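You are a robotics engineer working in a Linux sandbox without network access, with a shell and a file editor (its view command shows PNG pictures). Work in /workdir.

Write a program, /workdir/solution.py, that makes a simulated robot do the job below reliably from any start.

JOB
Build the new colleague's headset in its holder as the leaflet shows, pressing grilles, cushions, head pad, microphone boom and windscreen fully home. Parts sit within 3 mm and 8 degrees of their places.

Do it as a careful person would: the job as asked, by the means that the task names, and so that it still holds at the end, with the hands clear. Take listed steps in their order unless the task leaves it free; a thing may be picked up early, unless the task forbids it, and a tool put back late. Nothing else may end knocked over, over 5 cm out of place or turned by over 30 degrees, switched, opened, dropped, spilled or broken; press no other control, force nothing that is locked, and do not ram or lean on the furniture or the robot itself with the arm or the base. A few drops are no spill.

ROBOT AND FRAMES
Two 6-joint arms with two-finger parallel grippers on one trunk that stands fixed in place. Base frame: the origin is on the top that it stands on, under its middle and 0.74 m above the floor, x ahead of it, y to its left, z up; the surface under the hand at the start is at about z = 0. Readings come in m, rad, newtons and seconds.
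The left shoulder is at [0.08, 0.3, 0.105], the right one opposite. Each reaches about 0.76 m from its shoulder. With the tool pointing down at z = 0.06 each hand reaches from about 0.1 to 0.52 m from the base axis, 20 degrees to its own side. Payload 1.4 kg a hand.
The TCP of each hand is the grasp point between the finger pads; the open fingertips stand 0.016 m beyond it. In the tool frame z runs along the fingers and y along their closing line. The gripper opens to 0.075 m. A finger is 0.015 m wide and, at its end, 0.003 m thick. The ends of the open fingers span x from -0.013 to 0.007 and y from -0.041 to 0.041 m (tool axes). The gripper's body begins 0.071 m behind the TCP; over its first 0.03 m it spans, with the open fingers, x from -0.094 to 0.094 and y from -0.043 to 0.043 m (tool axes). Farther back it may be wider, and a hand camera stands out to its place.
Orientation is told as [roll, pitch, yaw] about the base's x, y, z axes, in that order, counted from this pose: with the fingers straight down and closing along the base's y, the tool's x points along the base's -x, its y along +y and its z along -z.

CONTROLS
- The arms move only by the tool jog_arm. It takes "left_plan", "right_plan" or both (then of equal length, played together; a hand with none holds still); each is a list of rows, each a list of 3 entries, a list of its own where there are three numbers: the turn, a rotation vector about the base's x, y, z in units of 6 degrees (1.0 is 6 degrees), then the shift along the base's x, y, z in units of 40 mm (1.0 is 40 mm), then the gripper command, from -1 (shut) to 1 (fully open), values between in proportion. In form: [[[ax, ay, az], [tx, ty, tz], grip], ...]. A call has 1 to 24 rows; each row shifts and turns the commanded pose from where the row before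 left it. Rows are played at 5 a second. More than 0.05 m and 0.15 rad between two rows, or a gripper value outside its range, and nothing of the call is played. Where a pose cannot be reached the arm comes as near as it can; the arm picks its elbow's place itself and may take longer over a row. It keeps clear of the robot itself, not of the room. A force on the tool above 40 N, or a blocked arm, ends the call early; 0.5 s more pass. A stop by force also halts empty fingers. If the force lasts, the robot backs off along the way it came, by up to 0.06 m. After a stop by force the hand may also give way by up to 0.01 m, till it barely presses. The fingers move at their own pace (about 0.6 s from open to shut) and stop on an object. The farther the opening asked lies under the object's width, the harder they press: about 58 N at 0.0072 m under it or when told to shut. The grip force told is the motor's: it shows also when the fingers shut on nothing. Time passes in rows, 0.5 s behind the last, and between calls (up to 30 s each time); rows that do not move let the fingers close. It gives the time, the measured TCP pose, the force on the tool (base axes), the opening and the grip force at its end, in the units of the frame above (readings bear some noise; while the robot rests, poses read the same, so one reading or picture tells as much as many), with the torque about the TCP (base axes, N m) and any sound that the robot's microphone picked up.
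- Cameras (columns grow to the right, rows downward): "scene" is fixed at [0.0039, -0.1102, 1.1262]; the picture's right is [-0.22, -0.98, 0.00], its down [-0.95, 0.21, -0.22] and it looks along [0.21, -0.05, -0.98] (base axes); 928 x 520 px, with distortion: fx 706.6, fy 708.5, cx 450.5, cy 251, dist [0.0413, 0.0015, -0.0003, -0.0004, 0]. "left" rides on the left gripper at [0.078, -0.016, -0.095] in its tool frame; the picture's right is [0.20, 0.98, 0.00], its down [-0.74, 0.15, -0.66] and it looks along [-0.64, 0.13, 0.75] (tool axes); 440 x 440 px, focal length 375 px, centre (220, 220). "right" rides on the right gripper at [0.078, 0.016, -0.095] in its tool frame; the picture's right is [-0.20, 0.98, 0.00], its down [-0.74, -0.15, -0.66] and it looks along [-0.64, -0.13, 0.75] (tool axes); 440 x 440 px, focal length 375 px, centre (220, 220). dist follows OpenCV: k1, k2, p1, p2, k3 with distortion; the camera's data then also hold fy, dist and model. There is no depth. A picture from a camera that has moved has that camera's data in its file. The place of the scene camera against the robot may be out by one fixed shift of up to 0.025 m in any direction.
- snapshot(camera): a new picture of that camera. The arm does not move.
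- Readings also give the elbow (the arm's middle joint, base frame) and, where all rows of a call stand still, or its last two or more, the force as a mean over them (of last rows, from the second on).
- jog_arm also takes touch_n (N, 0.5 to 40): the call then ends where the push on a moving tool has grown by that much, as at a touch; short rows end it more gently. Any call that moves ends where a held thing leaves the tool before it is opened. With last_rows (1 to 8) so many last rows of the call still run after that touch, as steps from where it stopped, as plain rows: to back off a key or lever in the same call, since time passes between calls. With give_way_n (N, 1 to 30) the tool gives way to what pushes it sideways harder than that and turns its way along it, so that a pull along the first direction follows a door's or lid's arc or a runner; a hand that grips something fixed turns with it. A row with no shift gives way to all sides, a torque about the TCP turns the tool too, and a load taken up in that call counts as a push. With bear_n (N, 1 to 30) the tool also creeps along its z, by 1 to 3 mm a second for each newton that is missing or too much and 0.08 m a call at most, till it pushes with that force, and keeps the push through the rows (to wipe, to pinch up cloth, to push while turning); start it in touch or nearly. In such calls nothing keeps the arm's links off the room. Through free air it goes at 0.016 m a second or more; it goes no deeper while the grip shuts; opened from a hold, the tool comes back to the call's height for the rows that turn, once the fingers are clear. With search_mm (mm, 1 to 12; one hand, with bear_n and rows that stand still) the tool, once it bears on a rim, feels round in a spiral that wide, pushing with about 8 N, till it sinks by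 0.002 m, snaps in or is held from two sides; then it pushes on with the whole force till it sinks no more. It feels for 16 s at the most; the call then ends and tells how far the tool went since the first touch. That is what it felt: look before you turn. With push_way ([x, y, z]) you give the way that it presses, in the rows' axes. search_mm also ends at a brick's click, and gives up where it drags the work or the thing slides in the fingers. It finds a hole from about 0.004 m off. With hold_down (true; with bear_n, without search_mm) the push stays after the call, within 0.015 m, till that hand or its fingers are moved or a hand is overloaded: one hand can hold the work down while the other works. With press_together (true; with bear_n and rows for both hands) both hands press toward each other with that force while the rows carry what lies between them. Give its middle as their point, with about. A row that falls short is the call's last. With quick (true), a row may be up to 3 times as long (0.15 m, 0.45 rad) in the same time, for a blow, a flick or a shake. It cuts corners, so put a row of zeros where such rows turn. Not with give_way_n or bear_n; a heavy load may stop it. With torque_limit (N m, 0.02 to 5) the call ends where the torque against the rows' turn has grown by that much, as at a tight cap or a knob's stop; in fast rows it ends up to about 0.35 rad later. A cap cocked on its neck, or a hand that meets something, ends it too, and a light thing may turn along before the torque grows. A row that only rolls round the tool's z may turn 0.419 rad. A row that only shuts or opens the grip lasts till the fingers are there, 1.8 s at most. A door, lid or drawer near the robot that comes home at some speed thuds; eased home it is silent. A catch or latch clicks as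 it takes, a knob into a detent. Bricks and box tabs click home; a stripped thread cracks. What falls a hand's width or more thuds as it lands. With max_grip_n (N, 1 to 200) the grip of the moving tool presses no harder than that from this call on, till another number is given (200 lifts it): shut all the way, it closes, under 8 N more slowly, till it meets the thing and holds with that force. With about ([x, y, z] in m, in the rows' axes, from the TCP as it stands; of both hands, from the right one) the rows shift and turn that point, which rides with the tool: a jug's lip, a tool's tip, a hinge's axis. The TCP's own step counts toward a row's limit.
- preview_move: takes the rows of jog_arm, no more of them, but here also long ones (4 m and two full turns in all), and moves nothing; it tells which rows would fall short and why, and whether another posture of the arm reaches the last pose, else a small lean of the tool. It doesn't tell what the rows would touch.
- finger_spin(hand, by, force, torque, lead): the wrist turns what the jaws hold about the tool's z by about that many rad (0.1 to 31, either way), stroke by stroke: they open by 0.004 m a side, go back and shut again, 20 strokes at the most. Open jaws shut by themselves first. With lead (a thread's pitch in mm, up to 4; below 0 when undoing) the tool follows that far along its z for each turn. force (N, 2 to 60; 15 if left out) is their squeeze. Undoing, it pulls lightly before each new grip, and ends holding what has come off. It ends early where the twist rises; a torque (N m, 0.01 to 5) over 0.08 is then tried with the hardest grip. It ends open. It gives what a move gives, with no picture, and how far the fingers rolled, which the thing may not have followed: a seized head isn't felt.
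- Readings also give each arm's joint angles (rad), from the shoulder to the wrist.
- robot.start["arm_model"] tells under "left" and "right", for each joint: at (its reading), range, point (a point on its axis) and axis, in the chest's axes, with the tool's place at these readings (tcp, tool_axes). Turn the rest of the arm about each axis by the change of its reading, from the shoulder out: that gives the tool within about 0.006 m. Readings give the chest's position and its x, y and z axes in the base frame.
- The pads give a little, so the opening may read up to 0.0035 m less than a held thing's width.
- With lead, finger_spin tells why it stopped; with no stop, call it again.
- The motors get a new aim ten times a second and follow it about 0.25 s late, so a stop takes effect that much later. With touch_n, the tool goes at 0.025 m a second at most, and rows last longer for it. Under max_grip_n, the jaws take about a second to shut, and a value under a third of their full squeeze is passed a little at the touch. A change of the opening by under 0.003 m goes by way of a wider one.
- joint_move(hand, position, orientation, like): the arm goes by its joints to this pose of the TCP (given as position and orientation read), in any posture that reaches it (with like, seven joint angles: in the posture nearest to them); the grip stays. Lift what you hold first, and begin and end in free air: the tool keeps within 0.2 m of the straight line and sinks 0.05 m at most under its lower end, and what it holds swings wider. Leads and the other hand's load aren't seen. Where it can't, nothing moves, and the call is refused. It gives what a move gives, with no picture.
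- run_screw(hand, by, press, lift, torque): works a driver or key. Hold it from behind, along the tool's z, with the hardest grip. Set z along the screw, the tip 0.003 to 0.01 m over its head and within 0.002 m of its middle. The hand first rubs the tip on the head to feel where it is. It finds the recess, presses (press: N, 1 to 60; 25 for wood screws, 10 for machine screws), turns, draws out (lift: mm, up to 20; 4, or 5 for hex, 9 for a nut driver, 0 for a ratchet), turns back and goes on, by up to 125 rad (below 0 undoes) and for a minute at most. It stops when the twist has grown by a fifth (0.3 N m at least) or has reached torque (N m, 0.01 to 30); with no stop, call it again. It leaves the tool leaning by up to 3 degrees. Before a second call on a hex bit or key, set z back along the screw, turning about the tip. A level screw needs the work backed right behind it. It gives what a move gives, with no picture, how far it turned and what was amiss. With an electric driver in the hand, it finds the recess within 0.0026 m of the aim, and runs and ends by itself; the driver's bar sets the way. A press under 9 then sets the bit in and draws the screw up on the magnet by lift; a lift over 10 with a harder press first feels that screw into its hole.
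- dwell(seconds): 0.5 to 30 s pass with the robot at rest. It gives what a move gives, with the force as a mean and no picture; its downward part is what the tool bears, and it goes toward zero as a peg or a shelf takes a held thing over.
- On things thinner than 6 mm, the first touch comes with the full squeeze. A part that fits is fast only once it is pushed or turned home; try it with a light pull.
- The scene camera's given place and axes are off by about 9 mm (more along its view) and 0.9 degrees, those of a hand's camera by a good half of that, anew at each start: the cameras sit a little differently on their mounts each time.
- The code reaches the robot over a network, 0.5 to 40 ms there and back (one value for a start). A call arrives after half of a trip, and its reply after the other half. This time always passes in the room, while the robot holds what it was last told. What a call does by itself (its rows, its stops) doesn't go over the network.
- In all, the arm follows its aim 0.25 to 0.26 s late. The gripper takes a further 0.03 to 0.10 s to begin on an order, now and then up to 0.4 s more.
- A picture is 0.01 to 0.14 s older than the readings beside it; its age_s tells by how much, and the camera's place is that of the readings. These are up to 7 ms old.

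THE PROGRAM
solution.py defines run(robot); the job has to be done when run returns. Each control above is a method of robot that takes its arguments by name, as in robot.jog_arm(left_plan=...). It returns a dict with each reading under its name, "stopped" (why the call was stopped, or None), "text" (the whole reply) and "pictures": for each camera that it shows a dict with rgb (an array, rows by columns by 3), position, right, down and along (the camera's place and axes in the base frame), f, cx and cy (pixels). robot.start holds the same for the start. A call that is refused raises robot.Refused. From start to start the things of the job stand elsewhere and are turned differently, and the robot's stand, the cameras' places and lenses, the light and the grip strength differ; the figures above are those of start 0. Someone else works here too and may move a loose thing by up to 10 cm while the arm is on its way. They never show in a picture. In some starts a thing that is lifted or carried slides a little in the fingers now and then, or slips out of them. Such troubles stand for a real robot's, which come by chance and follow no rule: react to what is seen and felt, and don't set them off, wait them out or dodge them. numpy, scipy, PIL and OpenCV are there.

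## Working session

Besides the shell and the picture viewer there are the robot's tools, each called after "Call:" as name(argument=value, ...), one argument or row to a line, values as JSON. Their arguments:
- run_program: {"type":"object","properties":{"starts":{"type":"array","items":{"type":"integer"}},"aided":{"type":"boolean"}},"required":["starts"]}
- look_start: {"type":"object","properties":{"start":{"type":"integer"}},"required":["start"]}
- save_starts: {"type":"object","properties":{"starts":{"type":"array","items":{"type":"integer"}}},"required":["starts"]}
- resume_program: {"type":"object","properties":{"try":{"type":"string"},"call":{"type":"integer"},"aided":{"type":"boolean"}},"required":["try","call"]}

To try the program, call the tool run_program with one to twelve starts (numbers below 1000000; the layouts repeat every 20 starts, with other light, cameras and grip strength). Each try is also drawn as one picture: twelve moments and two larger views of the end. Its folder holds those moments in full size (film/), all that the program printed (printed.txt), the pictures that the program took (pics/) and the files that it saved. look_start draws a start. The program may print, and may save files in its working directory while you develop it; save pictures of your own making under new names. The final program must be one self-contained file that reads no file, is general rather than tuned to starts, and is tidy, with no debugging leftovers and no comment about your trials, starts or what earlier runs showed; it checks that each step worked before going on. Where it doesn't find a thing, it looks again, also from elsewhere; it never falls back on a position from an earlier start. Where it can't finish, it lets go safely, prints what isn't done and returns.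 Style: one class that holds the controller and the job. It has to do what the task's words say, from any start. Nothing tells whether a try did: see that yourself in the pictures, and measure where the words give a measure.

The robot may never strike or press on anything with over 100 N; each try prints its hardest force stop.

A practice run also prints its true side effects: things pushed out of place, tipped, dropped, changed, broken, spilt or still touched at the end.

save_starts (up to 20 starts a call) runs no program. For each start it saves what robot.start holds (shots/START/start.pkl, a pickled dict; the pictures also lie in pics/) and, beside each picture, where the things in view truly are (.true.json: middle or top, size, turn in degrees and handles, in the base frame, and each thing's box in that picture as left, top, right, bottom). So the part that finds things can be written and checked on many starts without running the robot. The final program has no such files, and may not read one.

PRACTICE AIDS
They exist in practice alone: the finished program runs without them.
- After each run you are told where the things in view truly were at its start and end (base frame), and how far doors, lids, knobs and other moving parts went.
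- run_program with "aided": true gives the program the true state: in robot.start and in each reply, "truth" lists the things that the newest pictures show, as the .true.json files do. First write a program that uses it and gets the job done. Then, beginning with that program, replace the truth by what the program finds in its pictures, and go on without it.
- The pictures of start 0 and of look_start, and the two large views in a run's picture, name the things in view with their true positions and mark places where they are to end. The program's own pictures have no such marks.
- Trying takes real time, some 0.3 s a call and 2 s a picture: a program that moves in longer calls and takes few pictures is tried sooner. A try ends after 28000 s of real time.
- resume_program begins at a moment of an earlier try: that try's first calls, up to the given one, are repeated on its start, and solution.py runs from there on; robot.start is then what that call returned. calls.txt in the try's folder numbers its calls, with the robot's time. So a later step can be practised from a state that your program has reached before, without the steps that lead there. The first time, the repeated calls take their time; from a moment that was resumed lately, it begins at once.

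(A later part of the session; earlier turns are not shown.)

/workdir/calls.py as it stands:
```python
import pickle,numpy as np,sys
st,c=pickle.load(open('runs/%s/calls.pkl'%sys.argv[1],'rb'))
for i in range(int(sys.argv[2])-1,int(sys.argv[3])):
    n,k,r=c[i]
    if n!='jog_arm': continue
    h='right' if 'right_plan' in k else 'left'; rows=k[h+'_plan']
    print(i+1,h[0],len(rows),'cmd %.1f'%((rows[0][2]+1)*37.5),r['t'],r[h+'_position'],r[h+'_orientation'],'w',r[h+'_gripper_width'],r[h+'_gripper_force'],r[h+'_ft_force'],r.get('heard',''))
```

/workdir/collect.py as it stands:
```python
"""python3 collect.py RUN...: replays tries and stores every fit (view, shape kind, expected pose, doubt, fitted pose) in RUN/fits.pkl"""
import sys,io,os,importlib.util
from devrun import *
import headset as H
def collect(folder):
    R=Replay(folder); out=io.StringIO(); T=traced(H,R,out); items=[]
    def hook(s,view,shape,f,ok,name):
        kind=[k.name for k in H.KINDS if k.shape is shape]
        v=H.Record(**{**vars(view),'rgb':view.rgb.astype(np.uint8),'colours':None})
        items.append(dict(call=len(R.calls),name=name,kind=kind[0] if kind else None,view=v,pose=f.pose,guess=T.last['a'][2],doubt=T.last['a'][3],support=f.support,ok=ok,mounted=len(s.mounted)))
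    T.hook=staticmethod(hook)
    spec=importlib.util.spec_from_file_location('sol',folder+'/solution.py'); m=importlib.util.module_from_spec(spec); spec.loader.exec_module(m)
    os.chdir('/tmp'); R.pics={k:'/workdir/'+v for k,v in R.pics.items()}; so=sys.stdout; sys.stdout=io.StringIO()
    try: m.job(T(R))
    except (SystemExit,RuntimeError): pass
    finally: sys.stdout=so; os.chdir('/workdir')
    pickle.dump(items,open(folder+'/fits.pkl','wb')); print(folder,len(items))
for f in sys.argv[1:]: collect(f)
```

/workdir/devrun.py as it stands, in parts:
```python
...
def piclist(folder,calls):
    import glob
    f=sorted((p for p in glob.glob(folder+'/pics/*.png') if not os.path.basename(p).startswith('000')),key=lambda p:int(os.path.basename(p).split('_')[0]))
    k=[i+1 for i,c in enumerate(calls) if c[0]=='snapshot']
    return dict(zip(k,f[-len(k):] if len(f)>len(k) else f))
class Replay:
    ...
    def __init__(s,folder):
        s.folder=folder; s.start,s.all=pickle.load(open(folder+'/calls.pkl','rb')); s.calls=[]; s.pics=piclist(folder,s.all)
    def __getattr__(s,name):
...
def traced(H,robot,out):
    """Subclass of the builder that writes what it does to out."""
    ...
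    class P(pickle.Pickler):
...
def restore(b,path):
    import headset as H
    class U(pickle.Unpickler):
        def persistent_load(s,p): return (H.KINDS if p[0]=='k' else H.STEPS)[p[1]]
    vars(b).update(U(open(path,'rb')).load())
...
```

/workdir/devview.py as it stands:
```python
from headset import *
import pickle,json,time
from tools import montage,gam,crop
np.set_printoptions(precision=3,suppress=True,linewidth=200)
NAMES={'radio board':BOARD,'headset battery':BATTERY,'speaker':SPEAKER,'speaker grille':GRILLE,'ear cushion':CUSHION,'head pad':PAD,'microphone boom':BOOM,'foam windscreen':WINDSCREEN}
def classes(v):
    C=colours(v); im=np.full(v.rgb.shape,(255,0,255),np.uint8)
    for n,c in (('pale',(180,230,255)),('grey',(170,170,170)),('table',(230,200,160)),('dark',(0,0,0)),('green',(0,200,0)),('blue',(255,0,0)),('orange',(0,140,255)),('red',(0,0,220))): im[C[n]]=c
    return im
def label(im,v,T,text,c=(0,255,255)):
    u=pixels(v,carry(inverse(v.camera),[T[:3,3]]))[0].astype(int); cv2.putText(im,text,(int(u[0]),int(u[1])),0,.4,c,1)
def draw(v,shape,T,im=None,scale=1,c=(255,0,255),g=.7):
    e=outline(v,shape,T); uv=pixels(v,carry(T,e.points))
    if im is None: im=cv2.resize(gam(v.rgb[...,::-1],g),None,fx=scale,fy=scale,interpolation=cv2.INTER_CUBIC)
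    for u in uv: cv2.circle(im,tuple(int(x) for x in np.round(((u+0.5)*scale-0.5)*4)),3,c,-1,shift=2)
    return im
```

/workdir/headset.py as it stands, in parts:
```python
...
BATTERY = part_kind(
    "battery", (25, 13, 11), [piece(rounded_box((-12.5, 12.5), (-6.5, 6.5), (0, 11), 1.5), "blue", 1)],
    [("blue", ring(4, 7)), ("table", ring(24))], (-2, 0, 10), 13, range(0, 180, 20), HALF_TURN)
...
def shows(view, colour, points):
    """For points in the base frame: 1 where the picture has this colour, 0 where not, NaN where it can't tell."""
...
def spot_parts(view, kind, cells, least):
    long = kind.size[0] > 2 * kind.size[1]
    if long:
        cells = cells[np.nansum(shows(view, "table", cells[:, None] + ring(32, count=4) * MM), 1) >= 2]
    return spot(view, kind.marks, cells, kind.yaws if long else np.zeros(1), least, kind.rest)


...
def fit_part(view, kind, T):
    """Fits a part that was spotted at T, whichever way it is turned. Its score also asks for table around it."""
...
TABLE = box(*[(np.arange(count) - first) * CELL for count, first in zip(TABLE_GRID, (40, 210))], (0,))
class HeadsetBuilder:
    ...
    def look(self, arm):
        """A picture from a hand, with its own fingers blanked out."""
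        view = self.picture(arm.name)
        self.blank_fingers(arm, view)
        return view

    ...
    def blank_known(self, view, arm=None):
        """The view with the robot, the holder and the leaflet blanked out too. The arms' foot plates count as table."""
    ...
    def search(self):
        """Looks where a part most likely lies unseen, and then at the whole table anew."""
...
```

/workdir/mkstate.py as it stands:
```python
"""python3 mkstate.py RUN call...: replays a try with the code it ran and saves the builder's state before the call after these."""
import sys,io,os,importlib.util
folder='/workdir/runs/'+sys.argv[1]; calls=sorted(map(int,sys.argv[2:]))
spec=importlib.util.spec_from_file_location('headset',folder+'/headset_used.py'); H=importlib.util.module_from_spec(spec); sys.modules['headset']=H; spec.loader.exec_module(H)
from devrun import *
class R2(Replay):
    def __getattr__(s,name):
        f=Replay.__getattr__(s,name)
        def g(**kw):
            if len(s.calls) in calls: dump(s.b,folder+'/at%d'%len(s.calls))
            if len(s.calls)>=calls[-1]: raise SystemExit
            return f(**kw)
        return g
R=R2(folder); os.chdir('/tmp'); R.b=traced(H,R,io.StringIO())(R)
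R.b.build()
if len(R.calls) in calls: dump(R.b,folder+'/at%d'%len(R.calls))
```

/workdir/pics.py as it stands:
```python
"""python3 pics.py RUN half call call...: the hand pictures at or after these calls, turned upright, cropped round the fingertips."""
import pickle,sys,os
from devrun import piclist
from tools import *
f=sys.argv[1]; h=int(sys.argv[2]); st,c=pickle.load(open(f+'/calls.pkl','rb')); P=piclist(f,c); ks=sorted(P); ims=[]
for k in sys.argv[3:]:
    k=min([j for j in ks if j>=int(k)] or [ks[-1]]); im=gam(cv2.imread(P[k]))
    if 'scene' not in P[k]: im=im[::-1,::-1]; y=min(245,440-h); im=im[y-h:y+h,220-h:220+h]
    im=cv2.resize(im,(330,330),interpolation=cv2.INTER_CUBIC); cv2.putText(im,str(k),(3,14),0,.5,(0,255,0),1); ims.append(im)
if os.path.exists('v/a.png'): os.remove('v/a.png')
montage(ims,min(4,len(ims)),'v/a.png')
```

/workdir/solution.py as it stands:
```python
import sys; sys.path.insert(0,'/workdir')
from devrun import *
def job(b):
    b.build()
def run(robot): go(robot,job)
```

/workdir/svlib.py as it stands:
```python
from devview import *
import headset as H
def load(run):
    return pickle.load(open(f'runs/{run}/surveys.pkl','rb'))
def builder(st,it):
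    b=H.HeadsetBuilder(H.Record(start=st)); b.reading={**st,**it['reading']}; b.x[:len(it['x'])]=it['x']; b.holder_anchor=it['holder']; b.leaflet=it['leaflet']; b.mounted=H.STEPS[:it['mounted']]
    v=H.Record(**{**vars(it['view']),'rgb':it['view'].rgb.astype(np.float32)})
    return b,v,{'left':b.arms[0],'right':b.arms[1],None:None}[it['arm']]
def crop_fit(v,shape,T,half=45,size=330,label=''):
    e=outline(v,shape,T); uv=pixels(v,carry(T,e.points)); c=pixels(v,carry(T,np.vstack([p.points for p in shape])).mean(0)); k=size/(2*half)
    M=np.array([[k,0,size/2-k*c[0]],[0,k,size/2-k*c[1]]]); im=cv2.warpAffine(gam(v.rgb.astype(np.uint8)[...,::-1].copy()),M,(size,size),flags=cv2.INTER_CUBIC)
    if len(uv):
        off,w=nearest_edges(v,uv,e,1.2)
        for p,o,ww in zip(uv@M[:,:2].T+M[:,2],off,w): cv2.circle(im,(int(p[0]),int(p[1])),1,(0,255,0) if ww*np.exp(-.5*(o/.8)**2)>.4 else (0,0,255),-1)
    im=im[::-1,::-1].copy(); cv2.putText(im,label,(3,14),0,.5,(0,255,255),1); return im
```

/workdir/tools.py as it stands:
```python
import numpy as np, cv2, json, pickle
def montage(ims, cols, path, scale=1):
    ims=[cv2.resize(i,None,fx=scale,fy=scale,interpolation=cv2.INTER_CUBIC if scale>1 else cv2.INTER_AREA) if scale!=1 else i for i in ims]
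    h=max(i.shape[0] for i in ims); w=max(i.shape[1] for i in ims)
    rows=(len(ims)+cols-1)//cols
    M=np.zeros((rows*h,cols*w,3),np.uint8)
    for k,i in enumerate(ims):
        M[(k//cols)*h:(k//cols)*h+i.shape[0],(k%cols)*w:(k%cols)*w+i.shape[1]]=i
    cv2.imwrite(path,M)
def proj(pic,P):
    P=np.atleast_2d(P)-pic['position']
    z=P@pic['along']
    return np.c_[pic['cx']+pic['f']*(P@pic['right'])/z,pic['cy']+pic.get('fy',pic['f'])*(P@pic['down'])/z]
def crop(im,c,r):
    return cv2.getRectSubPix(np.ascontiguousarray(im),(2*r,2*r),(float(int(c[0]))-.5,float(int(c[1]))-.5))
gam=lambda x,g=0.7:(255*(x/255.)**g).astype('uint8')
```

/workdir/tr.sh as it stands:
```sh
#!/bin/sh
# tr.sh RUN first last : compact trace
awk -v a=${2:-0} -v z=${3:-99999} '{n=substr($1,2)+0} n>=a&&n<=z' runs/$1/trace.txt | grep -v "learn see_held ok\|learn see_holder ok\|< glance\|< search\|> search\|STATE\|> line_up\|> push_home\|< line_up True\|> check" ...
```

```bash
cd /workdir && python3 pics.py runs/033_start7 70 100 102 104 110 114 121 130 136 141 143 154 158; awk '{n=substr($1,2)+0} n>=200&&n<=330' runs/033_start7/trace.txt | grep -v "see_holder ok\|see_held ok" | cut -c1-140 | sed 's/  */ /g' | head -70
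```

```text
[200] work True [ -1.8 0.6 4.6 -16.3 -6.3 -6.7] w 12.2
[202] work True [ -0.2 0.8 2.9 -10. -6.1 0.7] w 12.2
[204] work True [-0.8 2.2 4. 1.9 -6.8 -5.1] w 12.2
[206] learn see_held WIDE 0.40 sup 0.58 n 24 surp 0 [ -0.1 -0.1 -1.1 -38.3 4.3 5.1]
[206] work True [ -0.3 1.3 4. -42.9 -1.7 -6.4] w 12.2
[207] < line_up True
[207] > push_home right battery
[208] press 0 F [-0.8 -0.6 3.2]
[209] learn see_held WIDE 0.45 sup 0.51 n 23 surp 0 [ 0.1 0.1 0.6 30.4 -5.4 -4.1]
[209] work True [ 0.3 -1.2 5. 20.3 -18.5 -3.1] w 12.2
[210] press 2 F [ 0.7 -1.1 9.7]
[211] work True [ 0.5 -1.2 4.7 12.4 -15.1 -8.5] w 12.2
[212] press 4 F [ 0.3 -1.7 10. ]
[213] learn see_held NO sup 0.00 n 0 surp 0 [0. 0. 0. 0. 0. 0.]
[213] work False [ 0.4 0.9 1.3 2.9 -5.8 2.8] w 12.2
[214] press 4 F [ 1.2 -1. 9.1]
[215] learn see_held NO sup 0.00 n 0 surp 0 [0. 0. 0. 0. 0. 0.]
[215] work False [ 0.3 1. 1.2 2.9 -5.8 2.8] w 12.2
[215] < push_home True
[219] learn see_holder NO sup 0.09 n 471 surp 1 [-1.1 0.8 0.7 -0.1 -3.5 3.6]
[219] CHECK battery 0.17 46 [-1.1 -3.3 0. -0.1 -0. 20.4]
[219] < mount True
[219] < carry_out None
[219] > carry_out speaker
[219] > pick right speaker
[223] learn see_part ok sup 0.61 n 178 surp 0 [-0.2 0.1 1.7 -0.4 -5.1 5.8]
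[225] learn see_part ok sup 0.60 n 190 surp 0 [ 0. -0.1 -0. 0.5 -3. 7. ]
[226] press 2 F [-2.4 -0.1 5.2]
[227] FEEL True shift 1.2 tip now 3.3 F [-2.4, -0.1, 5.2] mount [ 0. -0. -0.]
[235] learn see_held WIDE 0.25 sup 0.63 n 164 surp 1 [-0.6 -2.4 -0.4 20.2 12.6 2.5]
[235] < pick True
[235] STATE s2_235
[235] > mount right speaker
[238] learn see_holder NO sup 0.10 n 580 surp 0 [-0.6 0.2 -0.3 -0.4 -0.4 1.6]
[238] work False [ 1. 2.1 17. 4.3 10.8 -10.2] w 34.3
[241] learn see_holder NO sup 0.11 n 594 surp 2 [-0.8 1.5 -0.3 -1.8 -0.3 7. ]
[241] work False [-0.1 0.1 14.8 -3.6 6.6 -5.8] w 34.3
[244] learn see_holder NO sup 0.09 n 613 surp 1 [-0.7 -1. 0.4 1.4 -0.8 -4.3]
[244] work False [ 0.1 0.1 16.4 -3.7 1.2 3.9] w 34.3
[247] learn see_holder NO sup 0.10 n 582 surp 1 [-0.8 0.9 0. -0.6 -2.5 6.2]
[247] work False [ 0.2 0.8 16.1 -1.5 -0. 1.4] w 34.3
[249] < mount False
[249] > put_down right
[253] press 2 F [ 2.8 -0.8 10. ]
[256] < put_down None
[256] > pick right speaker
[262] learn see_part ok sup 0.55 n 178 surp 0 [ 0.2 0.5 -0.4 -1.5 4.9 -4. ]
[264] learn see_part ok sup 0.55 n 190 surp 1 [-1. 0.4 0.2 -0.9 1.2 0. ]
[265] press 2 F [0.4 0.4 7.1]
[266] FEEL True shift 1.4 tip now 1.4 F [0.4, 0.4, 7.1] mount [ 0.1 -0. -0.1]
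[274] learn see_held WIDE 0.45 sup 0.57 n 153 surp 1 [ 0.2 2.2 -0.2 0.9 9.8 8.8]
[274] < pick True
[274] STATE s2_274
[274] > mount right speaker
[276] learn see_holder NO sup 0.12 n 676 surp 4 [-2.2 -3. -1.5 5.3 3.6 -6.2]
[276] work False [-2.6 -0.1 21.2 1.2 12.3 6.1] w 34.6
[279] learn see_holder NO sup 0.12 n 665 surp 4 [-2.3 -2.9 -1.8 4.7 3.7 -6.3]
[279] work False [-0.3 -0.3 15.1 -1.2 0.4 3.7] w 34.6
[282] learn see_holder NO sup 0.14 n 665 surp 5 [-2.1 -3.4 -1.9 5.7 4.7 -8.2]
[282] work False [-1.2 0.1 15.8 0.8 3.3 3.6] w 34.6
[285] learn see_holder NO sup 0.13 n 670 surp 4 [-1.9 -2.7 -1.6 4.6 4.8 -7.7]
[285] work False [-0.4 0.4 16.2 -1.3 2.3 2.8] w 34.6
[287] < mount False
[287] > put_down right
[291] press 2 F [0.3 0.3 4.2]
[294] < put_down None
[294] > pick right speaker
[298] learn see_part ok sup 0.52 n 173 surp 0 [-0.7 -0.2 0.5 1.9 0.4 -0.9]
[300] learn see_part ok sup 0.51 n 190 surp 0 [ 0.1 -0.2 0.5 1.5 0.8 -0.5]
[301] press 2 F [1.8 0.4 7.3]
```

View /workdir/v/a.png

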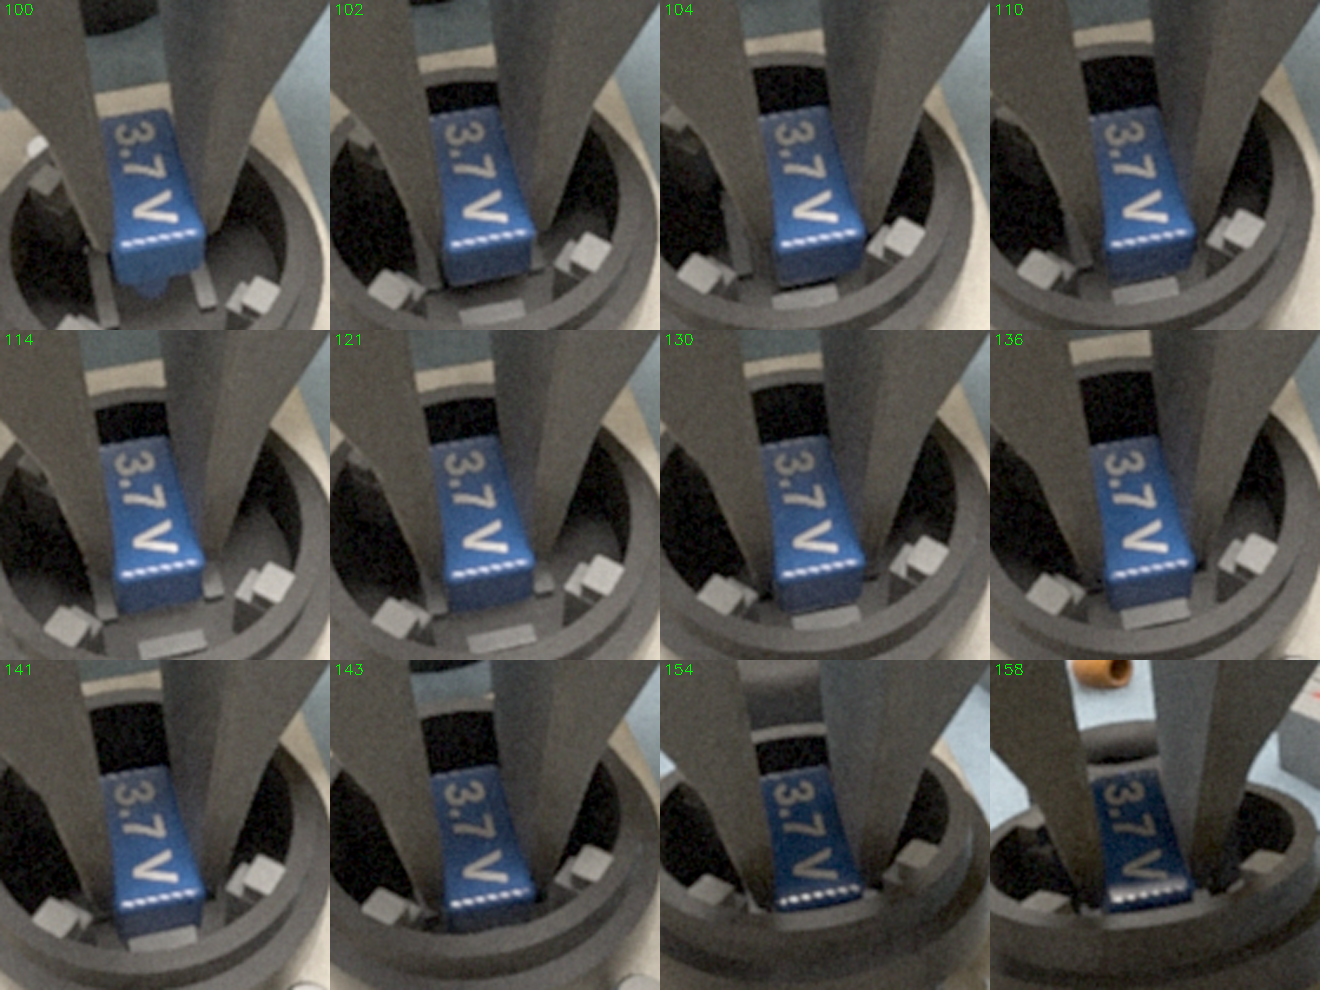

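```bash
cd /workdir; timeout 550 python3 collect.py runs/033_start7; cat > t.py <<'E'
from svlib import *
it=[i for i in pickle.load(open('runs/033_start7/fits.pkl','rb')) if i['name']=='see_held' and i['kind']=='battery']
ims=[]
for i in it:
    if i['call'] in (98,102,104,110,112,114,130,132,134,136,141,143):
        v=H.Record(**{**vars(i['view']),'rgb':i['view'].rgb.astype(np.float32)})
        v2=H.Record(**{**vars(v),'rgb':np.where(v.hidden[...,None],v.rgb*0.6+(40,0,0),v.rgb).astype(np.float32)})
        ims.append(crop_fit(v2,BATTERY.shape,i['pose'],55,330,'%d %.2f'%(i['call'],i['support'])))
if os.path.exists('v/a.png'): os.remove('v/a.png')
montage(ims,4,'v/a.png')
E
sed -i '1a import os' t.py; python3 t.py
```

```text
runs/033_start7 483
```

View /workdir/v/a.png

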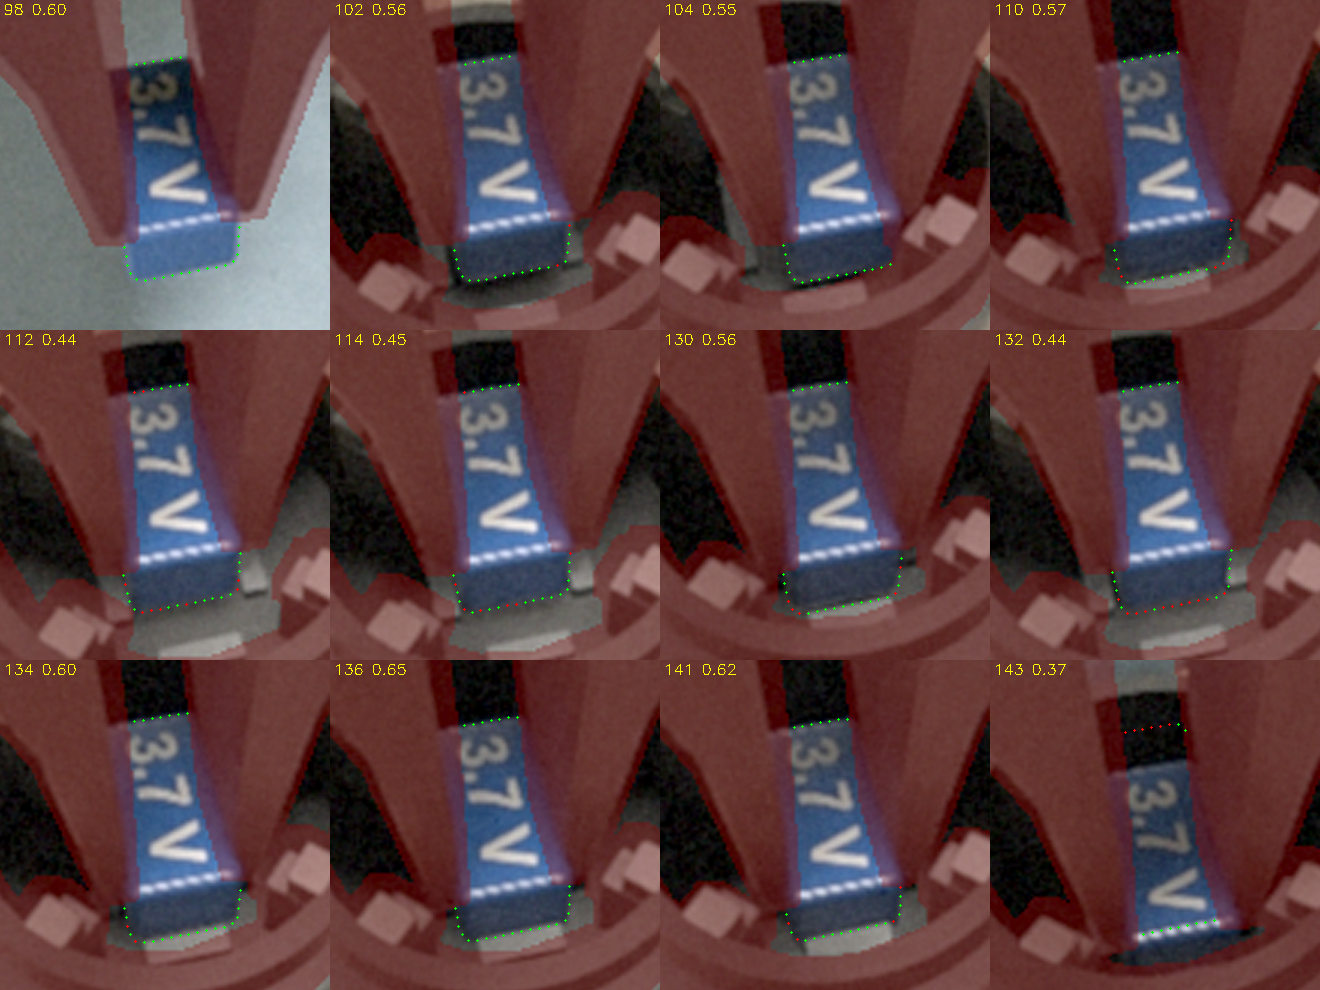

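```bash
cd /workdir && cat > t.py <<'E'
import glob,re,collections
import numpy as np
rows=collections.defaultdict(list); tot=collections.Counter()
for f in sorted(glob.glob('runs/03[0-3]_*/trace.txt')):
    kind=None; ph=None
    for l in open(f):
        m=re.search(r'> (pick|mount|line_up|push_home) (?:left|right) (.*)',l)
        if m: ph,kind=m.group(1),m.group(2).strip()
        if 'learn see_held' in l:
            tot[kind,ph]+=1
            m=re.search(r'WIDE ([\d.]+) sup ([\d.]+) n (\d+) surp \d+ \[(.*)\]',l)
            if m: rows[kind].append((f.split('/')[1][:3]+'_'+f.split('/')[1][9:],l.split()[0],ph,m.group(1),m.group(2),m.group(3),' '.join('%.1f'%float(x) if i<3 else '%.0f'%float(x) for i,x in enumerate(m.group(4).split()))))
for k,v in rows.items():
    print(k,{p:(sum(r[2]==p for r in v),n) for (kk,p),n in tot.items() if kk==k})
    for r in [r for r in v if not (k=='battery' and r[0]=='033_7')][:14]: print('   ',*r)
E
python3 t.py
```

```text
radio board {'pick': (4, 15), 'mount': (7, 13), 'line_up': (8, 75), 'push_home': (1, 31)}
    031_10 [40] pick 0.44 0.60 38 -0.3 -0.3 -0.4 -74 16 6
    031_10 [43] mount 0.35 0.58 39 -0.2 -0.4 -2.2 6 -3 -2
    031_10 [45] line_up 0.41 0.46 33 0.2 0.2 1.7 -8 3 -3
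    031_12 [34] mount 0.39 0.50 38 -0.3 0.1 -1.3 8 1 0
    031_12 [36] line_up 0.48 0.75 32 0.2 1.0 0.6 -68 13 9
    031_29 [28] mount 0.41 0.48 37 -0.0 0.6 -0.2 -61 -12 -4
    031_3 [25] mount 0.40 0.53 31 0.0 0.7 -0.2 -1 1 1
    031_7 [30] mount 0.43 0.63 39 0.1 0.8 -0.4 -56 10 7
    033_12 [33] pick 0.43 0.55 39 0.1 1.5 0.4 -88 18 5
    033_15 [32] pick 0.43 0.51 37 -0.3 -1.0 -0.0 -12 6 -2
    033_15 [36] line_up 0.30 0.46 25 0.2 0.4 0.8 23 -5 -4
    033_15 [40] line_up 0.26 0.51 17 -0.0 0.1 -0.2 -70 13 7
    033_16 [43] pick 0.48 0.50 33 0.3 1.4 0.8 8 -0 -2
    033_16 [47] line_up 0.35 0.63 28 0.2 0.6 1.1 -9 2 1
battery {'pick': (2, 12), 'mount': (0, 12), 'line_up': (20, 92), 'push_home': (10, 48)}
    031_10 [157] line_up 0.25 0.55 28 0.0 -0.7 0.2 -44 2 6
    031_3 [72] line_up 0.40 0.56 26 -0.1 0.1 -1.2 -62 7 6
    031_3 [100] line_up 0.37 0.48 21 -0.2 0.0 -1.3 -37 6 1
    031_3 [102] line_up 0.45 0.55 26 0.2 0.1 1.1 41 -7 -4
    031_3 [110] push_home 0.48 0.62 26 0.1 -0.1 0.5 56 -7 -12
    033_25 [110] pick 0.48 0.65 25 -0.1 1.2 -1.3 -38 -4 -10
    033_25 [116] line_up 0.00 0.38 16 -0.6 3.7 0.5 31 5 4
    033_25 [118] line_up 0.01 0.65 23 0.6 -3.4 -0.8 -43 -8 -14
    033_25 [128] push_home 0.00 0.34 16 -0.6 3.7 0.5 31 4 5
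    033_25 [133] push_home 0.37 0.70 26 0.6 -3.8 -0.3 -12 -4 -2
    033_25 [148] push_home 0.00 0.34 16 -0.6 3.7 0.5 32 4 5
    033_25 [151] push_home 0.09 0.66 25 0.6 -3.6 -0.6 -42 -8 -8
    033_25 [161] push_home 0.00 0.36 16 -0.6 3.7 0.4 43 6 6
    033_25 [171] push_home 0.02 0.52 26 0.6 -3.6 -0.3 -22 -0 -2
speaker {'pick': (13, 50), 'mount': (1, 168), 'line_up': (1, 132), 'push_home': (0, 37)}
    031_10 [454] pick 0.18 0.34 172 -0.9 -3.2 -1.5 -73 20 14
    031_10 [456] mount 0.33 0.45 176 -0.8 -1.0 -6.1 135 -14 -14
    031_10 [458] line_up 0.42 0.54 175 -0.2 1.1 -3.4 -26 -8 -9
    031_12 [267] pick 0.36 0.59 160 -0.5 2.0 -6.2 -24 -12 -6
    033_12 [127] pick 0.51 0.63 153 -0.2 1.2 -2.7 32 -1 -1
    033_25 [299] pick 0.02 0.43 128 -0.7 5.1 -0.5 -39 -6 -5
    033_25 [302] pick 0.40 0.58 124 -0.4 1.2 2.9 -6 2 3
    033_25 [320] pick 0.39 0.60 167 0.4 -2.0 -0.0 12 -0 -0
    033_7 [235] pick 0.25 0.63 164 -0.6 -2.4 -0.4 20 13 2
    033_7 [274] pick 0.45 0.57 153 0.2 2.2 -0.2 1 10 9
    033_7 [306] pick 0.38 0.57 159 -0.3 -2.5 1.0 17 4 4
    033_7 [510] pick 0.10 0.55 163 -0.5 -3.4 0.7 11 6 4
    033_7 [574] pick 0.33 0.55 161 -0.3 -2.7 1.4 12 3 2
    033_7 [841] pick 0.36 0.57 167 -0.2 -2.6 1.2 7 4 2
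microphone boom {'pick': (3, 9), 'mount': (0, 7), 'line_up': (0, 49), 'push_home': (4, 51)}
    031_3 [480] push_home 0.45 0.51 18 -0.1 0.1 0.2 -2 4 -4
    033_15 [535] pick 0.23 0.60 39 -0.2 1.5 0.3 49 16 -1
    033_15 [552] push_home 0.00 0.57 12 -0.0 0.0 0.1 -2 -1 0
    033_15 [588] push_home 0.00 0.57 12 -0.0 0.0 0.1 1 0 0
    033_16 [416] push_home 0.35 0.40 69 -0.2 -0.2 -0.7 -4 -0 2
    033_25 [818] pick 0.41 0.56 65 -0.6 1.5 0.9 22 3 2
    033_25 [937] pick 0.51 0.62 78 0.1 -1.7 0.0 17 -1 8
windscreen {'pick': (2, 7), 'mount': (0, 5), 'line_up': (0, 19), 'push_home': (2, 19)}
    033_15 [639] push_home 0.48 0.58 23 -0.0 -0.3 -0.3 -45 6 7
    033_15 [657] push_home 0.15 0.33 67 0.5 1.8 -0.4 257 -71 -10
    033_25 [1064] pick 0.40 0.55 88 0.4 0.6 -5.3 29 12 -2
    033_25 [1086] pick 0.25 0.57 81 -0.4 2.6 -0.5 -7 0 -4
head pad {'pick': (1, 6), 'mount': (0, 6), 'line_up': (0, 22), 'push_home': (0, 19)}
    033_16 [368] pick 0.38 0.54 160 -0.7 -3.2 0.5 7 -10 -6
cushion {'pick': (0, 21), 'mount': (0, 13), 'line_up': (0, 37), 'push_home': (1, 32)}
    033_25 [768] push_home 0.35 0.74 147 0.3 -0.8 -1.2 114 17 17
```

```bash
cd /workdir && python3 pics.py runs/033_start7 90 192 200 206 209 211 213 215 219; python3 calls.py 033_start7 207 219 | cut -c1-200
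```

```text
207 r 5 cmd 0.0 295.1 [0.3732, -0.1888, 0.0552] [0.014, 0.073, -0.806] w 0.0122 30.9 [2.0, -1.1, 5.0] 
208 r 4 cmd 0.0 296.4 [0.374, -0.1899, 0.055] [0.021, 0.08, -0.803] w 0.0122 30.4 [-0.8, -0.6, 3.2] 
210 r 5 cmd 0.0 298.0 [0.3737, -0.1886, 0.0545] [0.016, 0.061, -0.808] w 0.0122 30.2 [0.7, -1.1, 9.7] 
212 r 3 cmd 0.0 299.2 [0.3723, -0.1877, 0.0513] [0.007, 0.051, -0.799] w 0.0122 30.2 [0.3, -1.7, 10.0] 
214 r 3 cmd 0.0 300.4 [0.3722, -0.1877, 0.0512] [0.007, 0.051, -0.799] w 0.0122 30.7 [1.2, -1.0, 9.1] 
216 r 3 cmd 0.0 301.5 [0.3723, -0.1874, 0.0525] [0.014, 0.053, -0.801] w 0.0122 31.5 [2.1, -0.1, 3.9] 
217 r 3 cmd 17.0 302.8 [0.3725, -0.1875, 0.0532] [0.015, 0.047, -0.799] w 0.0168 0.1 [1.4, -0.7, 2.5] 
218 r 5 cmd 17.0 304.3 [0.3702, -0.188, 0.0887] [0.012, 0.047, -0.801] w 0.0168 0.1 [-0.7, 0.4, -1.1] 
```

View /workdir/v/a.png

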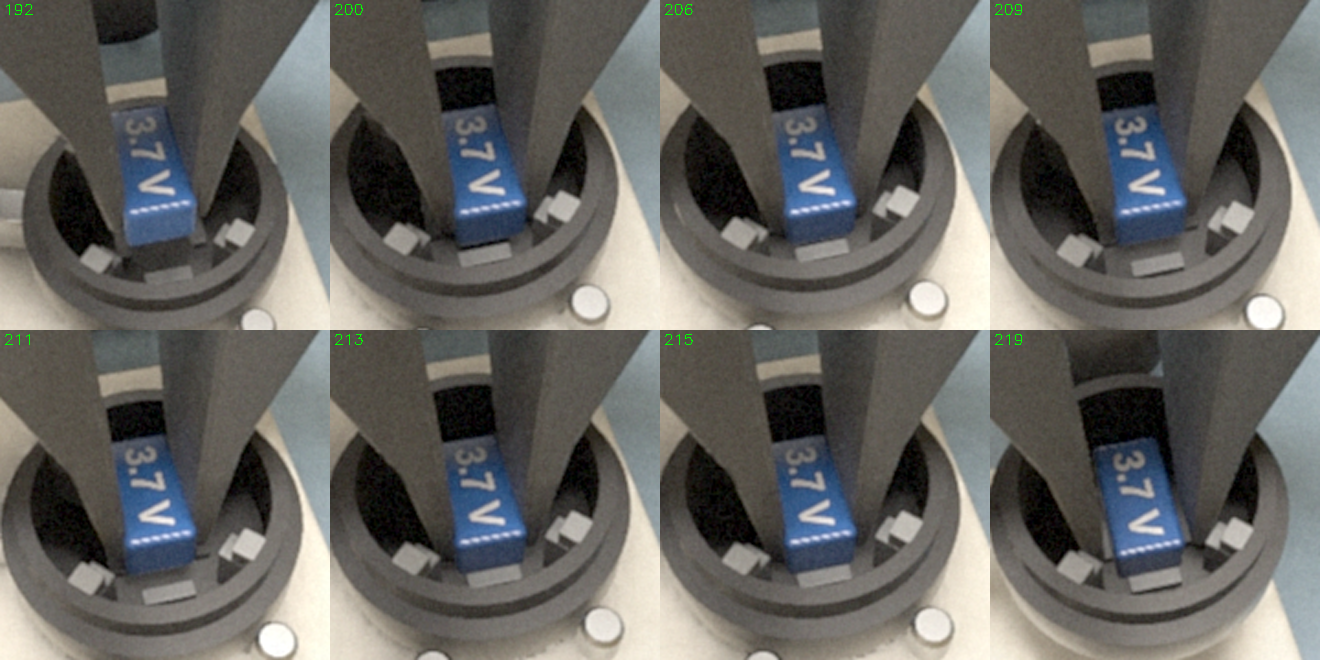

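```bash
cd /workdir && ./tr.sh 033_start29 60 200 | head -30; echo ----; ./tr.sh 033_start12 400 999 | tail -12; echo ----; ./tr.sh 033_start8 380 2000 | tail -22 | cut -c1-400; cat runs/033_start{29,12,8}/printed.txt | cut -c1-200 | head -20
```

```text
[62] CHECK radio board 0.59 69 [ 0.2 0. 0. 0.1 -0. -18.9]
[62] < mount True
[62] < carry_out None
[62] > carry_out battery
glance [62]
[66] > drag battery
[69] < drag None
glance [69]
[72] > drag battery
[75] < drag None
glance [75]
[78] > drag battery
[81] < drag None
glance [81]
[84] > drag battery
[87] < drag None
glance [87]
[90] > drag battery
[93] < drag None
glance [93]
[96] > drag battery
[99] < drag None
glance [99]
[102] > drag battery
[105] < drag None
glance [105]
[108] > drag battery
[111] < drag None
glance [111]
[114] > drag battery
----
----
glance [380] [386] [390] [392] [396] [399] [401] [406] [409] [411] [415] [418] [420] [423] [425] [427] [432] [435] [437] [441] [444] [446] [450] [452] [455] [459] [462] [464] [469] [474] [477] [482] [486] [488] [492] [494] [496] [501]
Stopped: the battery doesn't get into its place. Not mounted: battery, speaker, speaker, grille, grille, cushion, cushion, head pad, microphone boom, windscreen
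cpu 147
Stopped: the microphone boom lies out of reach. Not mounted: microphone boom, windscreen
cpu 33
Stopped: no cushion was found. Not mounted: cushion, head pad, microphone boom, windscreen
cpu 89
```

```bash
cd /workdir && python3 - <<'E'
import pickle,os
from devrun import piclist
from tools import *
ims=[]
for f,ks in (('runs/033_start29',(66,69,72,75)),):
    st,c=pickle.load(open(f+'/calls.pkl','rb')); P=piclist(f,c); K=sorted(P)
    for k in ks:
        k=min(j for j in K if j>=k); im=gam(cv2.imread(P[k])); im=cv2.resize(im,(330,330)); cv2.putText(im,str(k)+P[k][-9:],(3,14),0,.5,(0,255,0),1); ims.append(im)
if os.path.exists('v/a.png'): os.remove('v/a.png')
montage(ims,4,'v/a.png')
E
python3 calls.py 033_start29 62 76 | cut -c1-170; tail -12 runs/033_start12/trace.txt | cut -c1-150; (python3 mkstate.py 033_start29 66 &  python3 mkstate.py 033_start12 9999; wait)
```

```text
63 l 24 cmd 75.0 91.0 [0.1495, 0.119, 0.2262] [-0.183, -0.6, -0.85] w 0.0749 0.0 [0.8, -0.4, 0.1] 
64 l 24 cmd 75.0 96.5 [0.0318, 0.1349, 0.1169] [0.003, 0.22, 2.836] w 0.0749 0.3 [0.0, -0.1, 0.1] 
65 l 8 cmd 75.0 98.6 [0.0308, 0.1052, 0.0735] [0.023, 0.307, 2.868] w 0.0749 0.0 [0.7, 0.0, 0.0] 
67 l 24 cmd 0.0 106.5 [0.0894, 0.1544, 0.1571] [0.059, -0.404, -1.398] w 0.0 37.4 [-0.6, -0.5, -0.4] 
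68 l 15 cmd 0.0 110.0 [0.0203, 0.0958, 0.0538] [-0.586, 0.028, -0.913] w 0.0 37.4 [-0.5, 0.6, 0.4] 
70 l 24 cmd 75.0 117.0 [0.0413, 0.163, 0.1492] [0.103, -0.23, -2.561] w 0.0749 0.1 [-0.9, -0.4, 0.3] 
71 l 18 cmd 75.0 121.2 [0.0238, 0.1047, 0.0733] [0.035, 0.312, 2.511] w 0.0749 0.1 [0.3, 0.1, 1.1] 
73 l 24 cmd 0.0 129.4 [-0.018, 0.1646, 0.2646] [-0.482, -0.686, -1.656] w 0.0 31.6 [0.4, -0.1, -0.7] 
74 l 20 cmd 0.0 134.0 [0.0171, 0.096, 0.0546] [-0.602, 0.03, -0.915] w 0.0 30.7 [0.4, 0.2, 0.3] 
76 l 24 cmd 75.0 141.5 [0.1376, 0.1203, 0.206] [0.651, -0.038, -2.216] w 0.0745 0.1 [-0.4, 0.1, 0.0] 
[370]   learn see_held ok sup 0.54 n 152 surp 0 [ 0.   0.  -0.  -0.4  0.8  0.5]
[370]   learn see_holder WIDE 0.48 sup 0.48 n 216 surp 0 [ 0.  -0.1  0.2  0.1 -0.6 -0.6]
[370]   work True [ 0.2 -0.5 -0.1 -3.  -1.6  2.6] w 22.6
[371]   HEARD snap
[371]   press 3 F [-2.3  0.   4.6]
[371] < push_home True
[375]   learn see_holder ok sup 0.58 n 439 surp 2 [ 1.   0.6  0.7 -1.1  2.3 -1.8]
[375]   CHECK head pad 0.60 207 [ 0.2  0.1  0.  -0.1 -0.4  2.8]
[375] < mount True
[375] < carry_out None
[375] > carry_out microphone boom
[375] > drag microphone boom
state /workdir/runs/033_start29/at66 at call 66
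Stopped: the microphone boom lies out of reach. Not mounted: microphone boom, windscreen
```

View /workdir/v/a.png

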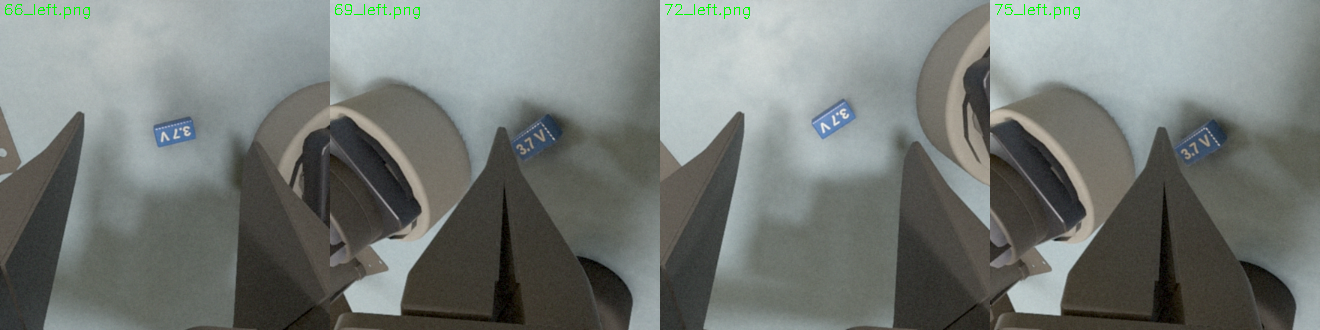

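```bash
cd /workdir && cat surveys.py | head -30; python3 mkstate.py 033_start29 68 ; python3 mkstate.py 033_start12 374; cat > t.py <<'E'
from devrun import *
from devview import *
import headset as H, io, os
def at(run,call):
    R=Replay('runs/'+run); b=traced(H,R,io.StringIO())(R); restore(b,f'runs/{run}/at{call}.state'); R.calls=R.all[:call]; return b
if __name__=='__main__':
    b=at('033_start29',68); arm=b.arms[0]
    v=b.look(arm); v=b.blank_known(v,arm)
    table = shows(v, "table", TABLE); seen=~np.isnan(table)
    sp=spot_parts(v,BATTERY,TABLE[seen],0.01); print([(T[:3,3],s) for T,s in sp])
    for T,s in sp[:2]:
        f=fit_part(v,BATTERY,T); print(f.support,f.score,f.shown,f.count)
    im=classes(v); im[v.hidden]//=2
    if os.path.exists('v/a.png'): os.remove('v/a.png')
    cv2.imwrite('v/a.png',np.hstack([gam(v.rgb.astype(np.uint8)[...,::-1].copy()),im]))
E
cp t.py atlib.py; python3 t.py
```

```text
"""python3 surveys.py RUN...: replays tries and stores the view and state of every survey in RUN/surveys.pkl"""
import sys,io,os,importlib.util,copy
from devrun import *
import headset as H
def collect(folder):
    R=Replay(folder); out=io.StringIO(); T=traced(H,R,out); items=[]
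    class S(T):
        def survey(s,view,arm=None):
            it=dict(call=len(R.calls),by=sys._getframe(1).f_code.co_name,arm=arm and arm.name,view=H.Record(**{**vars(view),'rgb':view.rgb.astype(np.uint8),'colours':None}),
                    x=s.x.copy(),reading={k:v for k,v in s.reading.items() if k not in('pictures',)},holder=s.holder_anchor,leaflet=s.leaflet,mounted=len(s.mounted),
                    before=[(p.kind.name,p.pose,p.sure) for p in s.loose])
            T.survey(s,view,arm); it['after']=[(p.kind.name,p.pose,p.sure,p.score) for p in s.loose]; items.append(it)
    os.chdir('/tmp'); R.pics={k:'/workdir/'+v for k,v in R.pics.items()}; so=sys.stdout; sys.stdout=io.StringIO()
    try: S(R).build()
    except (SystemExit,RuntimeError): pass
    finally: sys.stdout=so; os.chdir('/workdir')
    pickle.dump((R.start,items),open(folder+'/surveys.pkl','wb')); print(folder,len(items),len(R.calls),len(R.all))
for f in sys.argv[1:]: collect(f)
state /workdir/runs/033_start29/at68 at call 68
state /workdir/runs/033_start12/at374 at call 374
[(array([0.032, 0.092, 0.   ]), np.float64(0.9506249999999999)), (array([ 0.079, -0.329,  0.   ]), np.float64(0.33843750000000006)), (array([ 0.092, -0.364,  0.   ]), np.float64(0.32085937499999995)), (array([ 0.128, -0.52 ,  0.   ]), np.float64(0.32085937499999995)), (array([ 0.02 , -0.344,  0.   ]), np.float64(0.2953710937499999)), (array([-0.084, -0.064,  0.   ]), np.float64(0.26945167824074073)), (array([ 0.142, -0.568,  0.   ]), np.float64(0.2656510416666667)), (array([-0.016, -0.248,  0.   ]), np.float64(0.16933593749999992)), (array([0.124, 0.076, 0.   ]), np.float64(0.15340277777777772)), (array([ 0.06 , -0.288,  0.   ]), np.float64(0.14036820023148147)), (array([ 0.152, -0.596,  0.   ]), np.float64(0.08751736111111111)),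 (array([ 0.2  , -0.832,  0.   ]), np.float64(0.07526041666666666)), (array([ 0.168, -0.676,  0.   ]), np.float64(0.06020833333333332)), (array([ 0.16 , -0.636,  0.   ]), np.float64(0.052682291666666665)), (array([ 0.184, -0.758,  0.   ]), np.float64(0.045156249999999995)), (array([0.168, 0.012, 0.   ]), np.float64(0.04013888888888887)), (array([-0.068, -0.032,  0.   ]), np.float64(0.03565104166666666)), (array([ 0.192, -0.796,  0.   ]), np.float64(0.03010416666666666)), (array([0.148, 0.044, 0.   ]), np.float64(0.022578124999999998)), (array([ 0.18 , -0.724,  0.   ]), np.float64(0.022578124999999998))]
0.5045754109790912 0.1565641095856314 0.6262254901960784 40
0.0 0.0 0.14285714285714285 0
```

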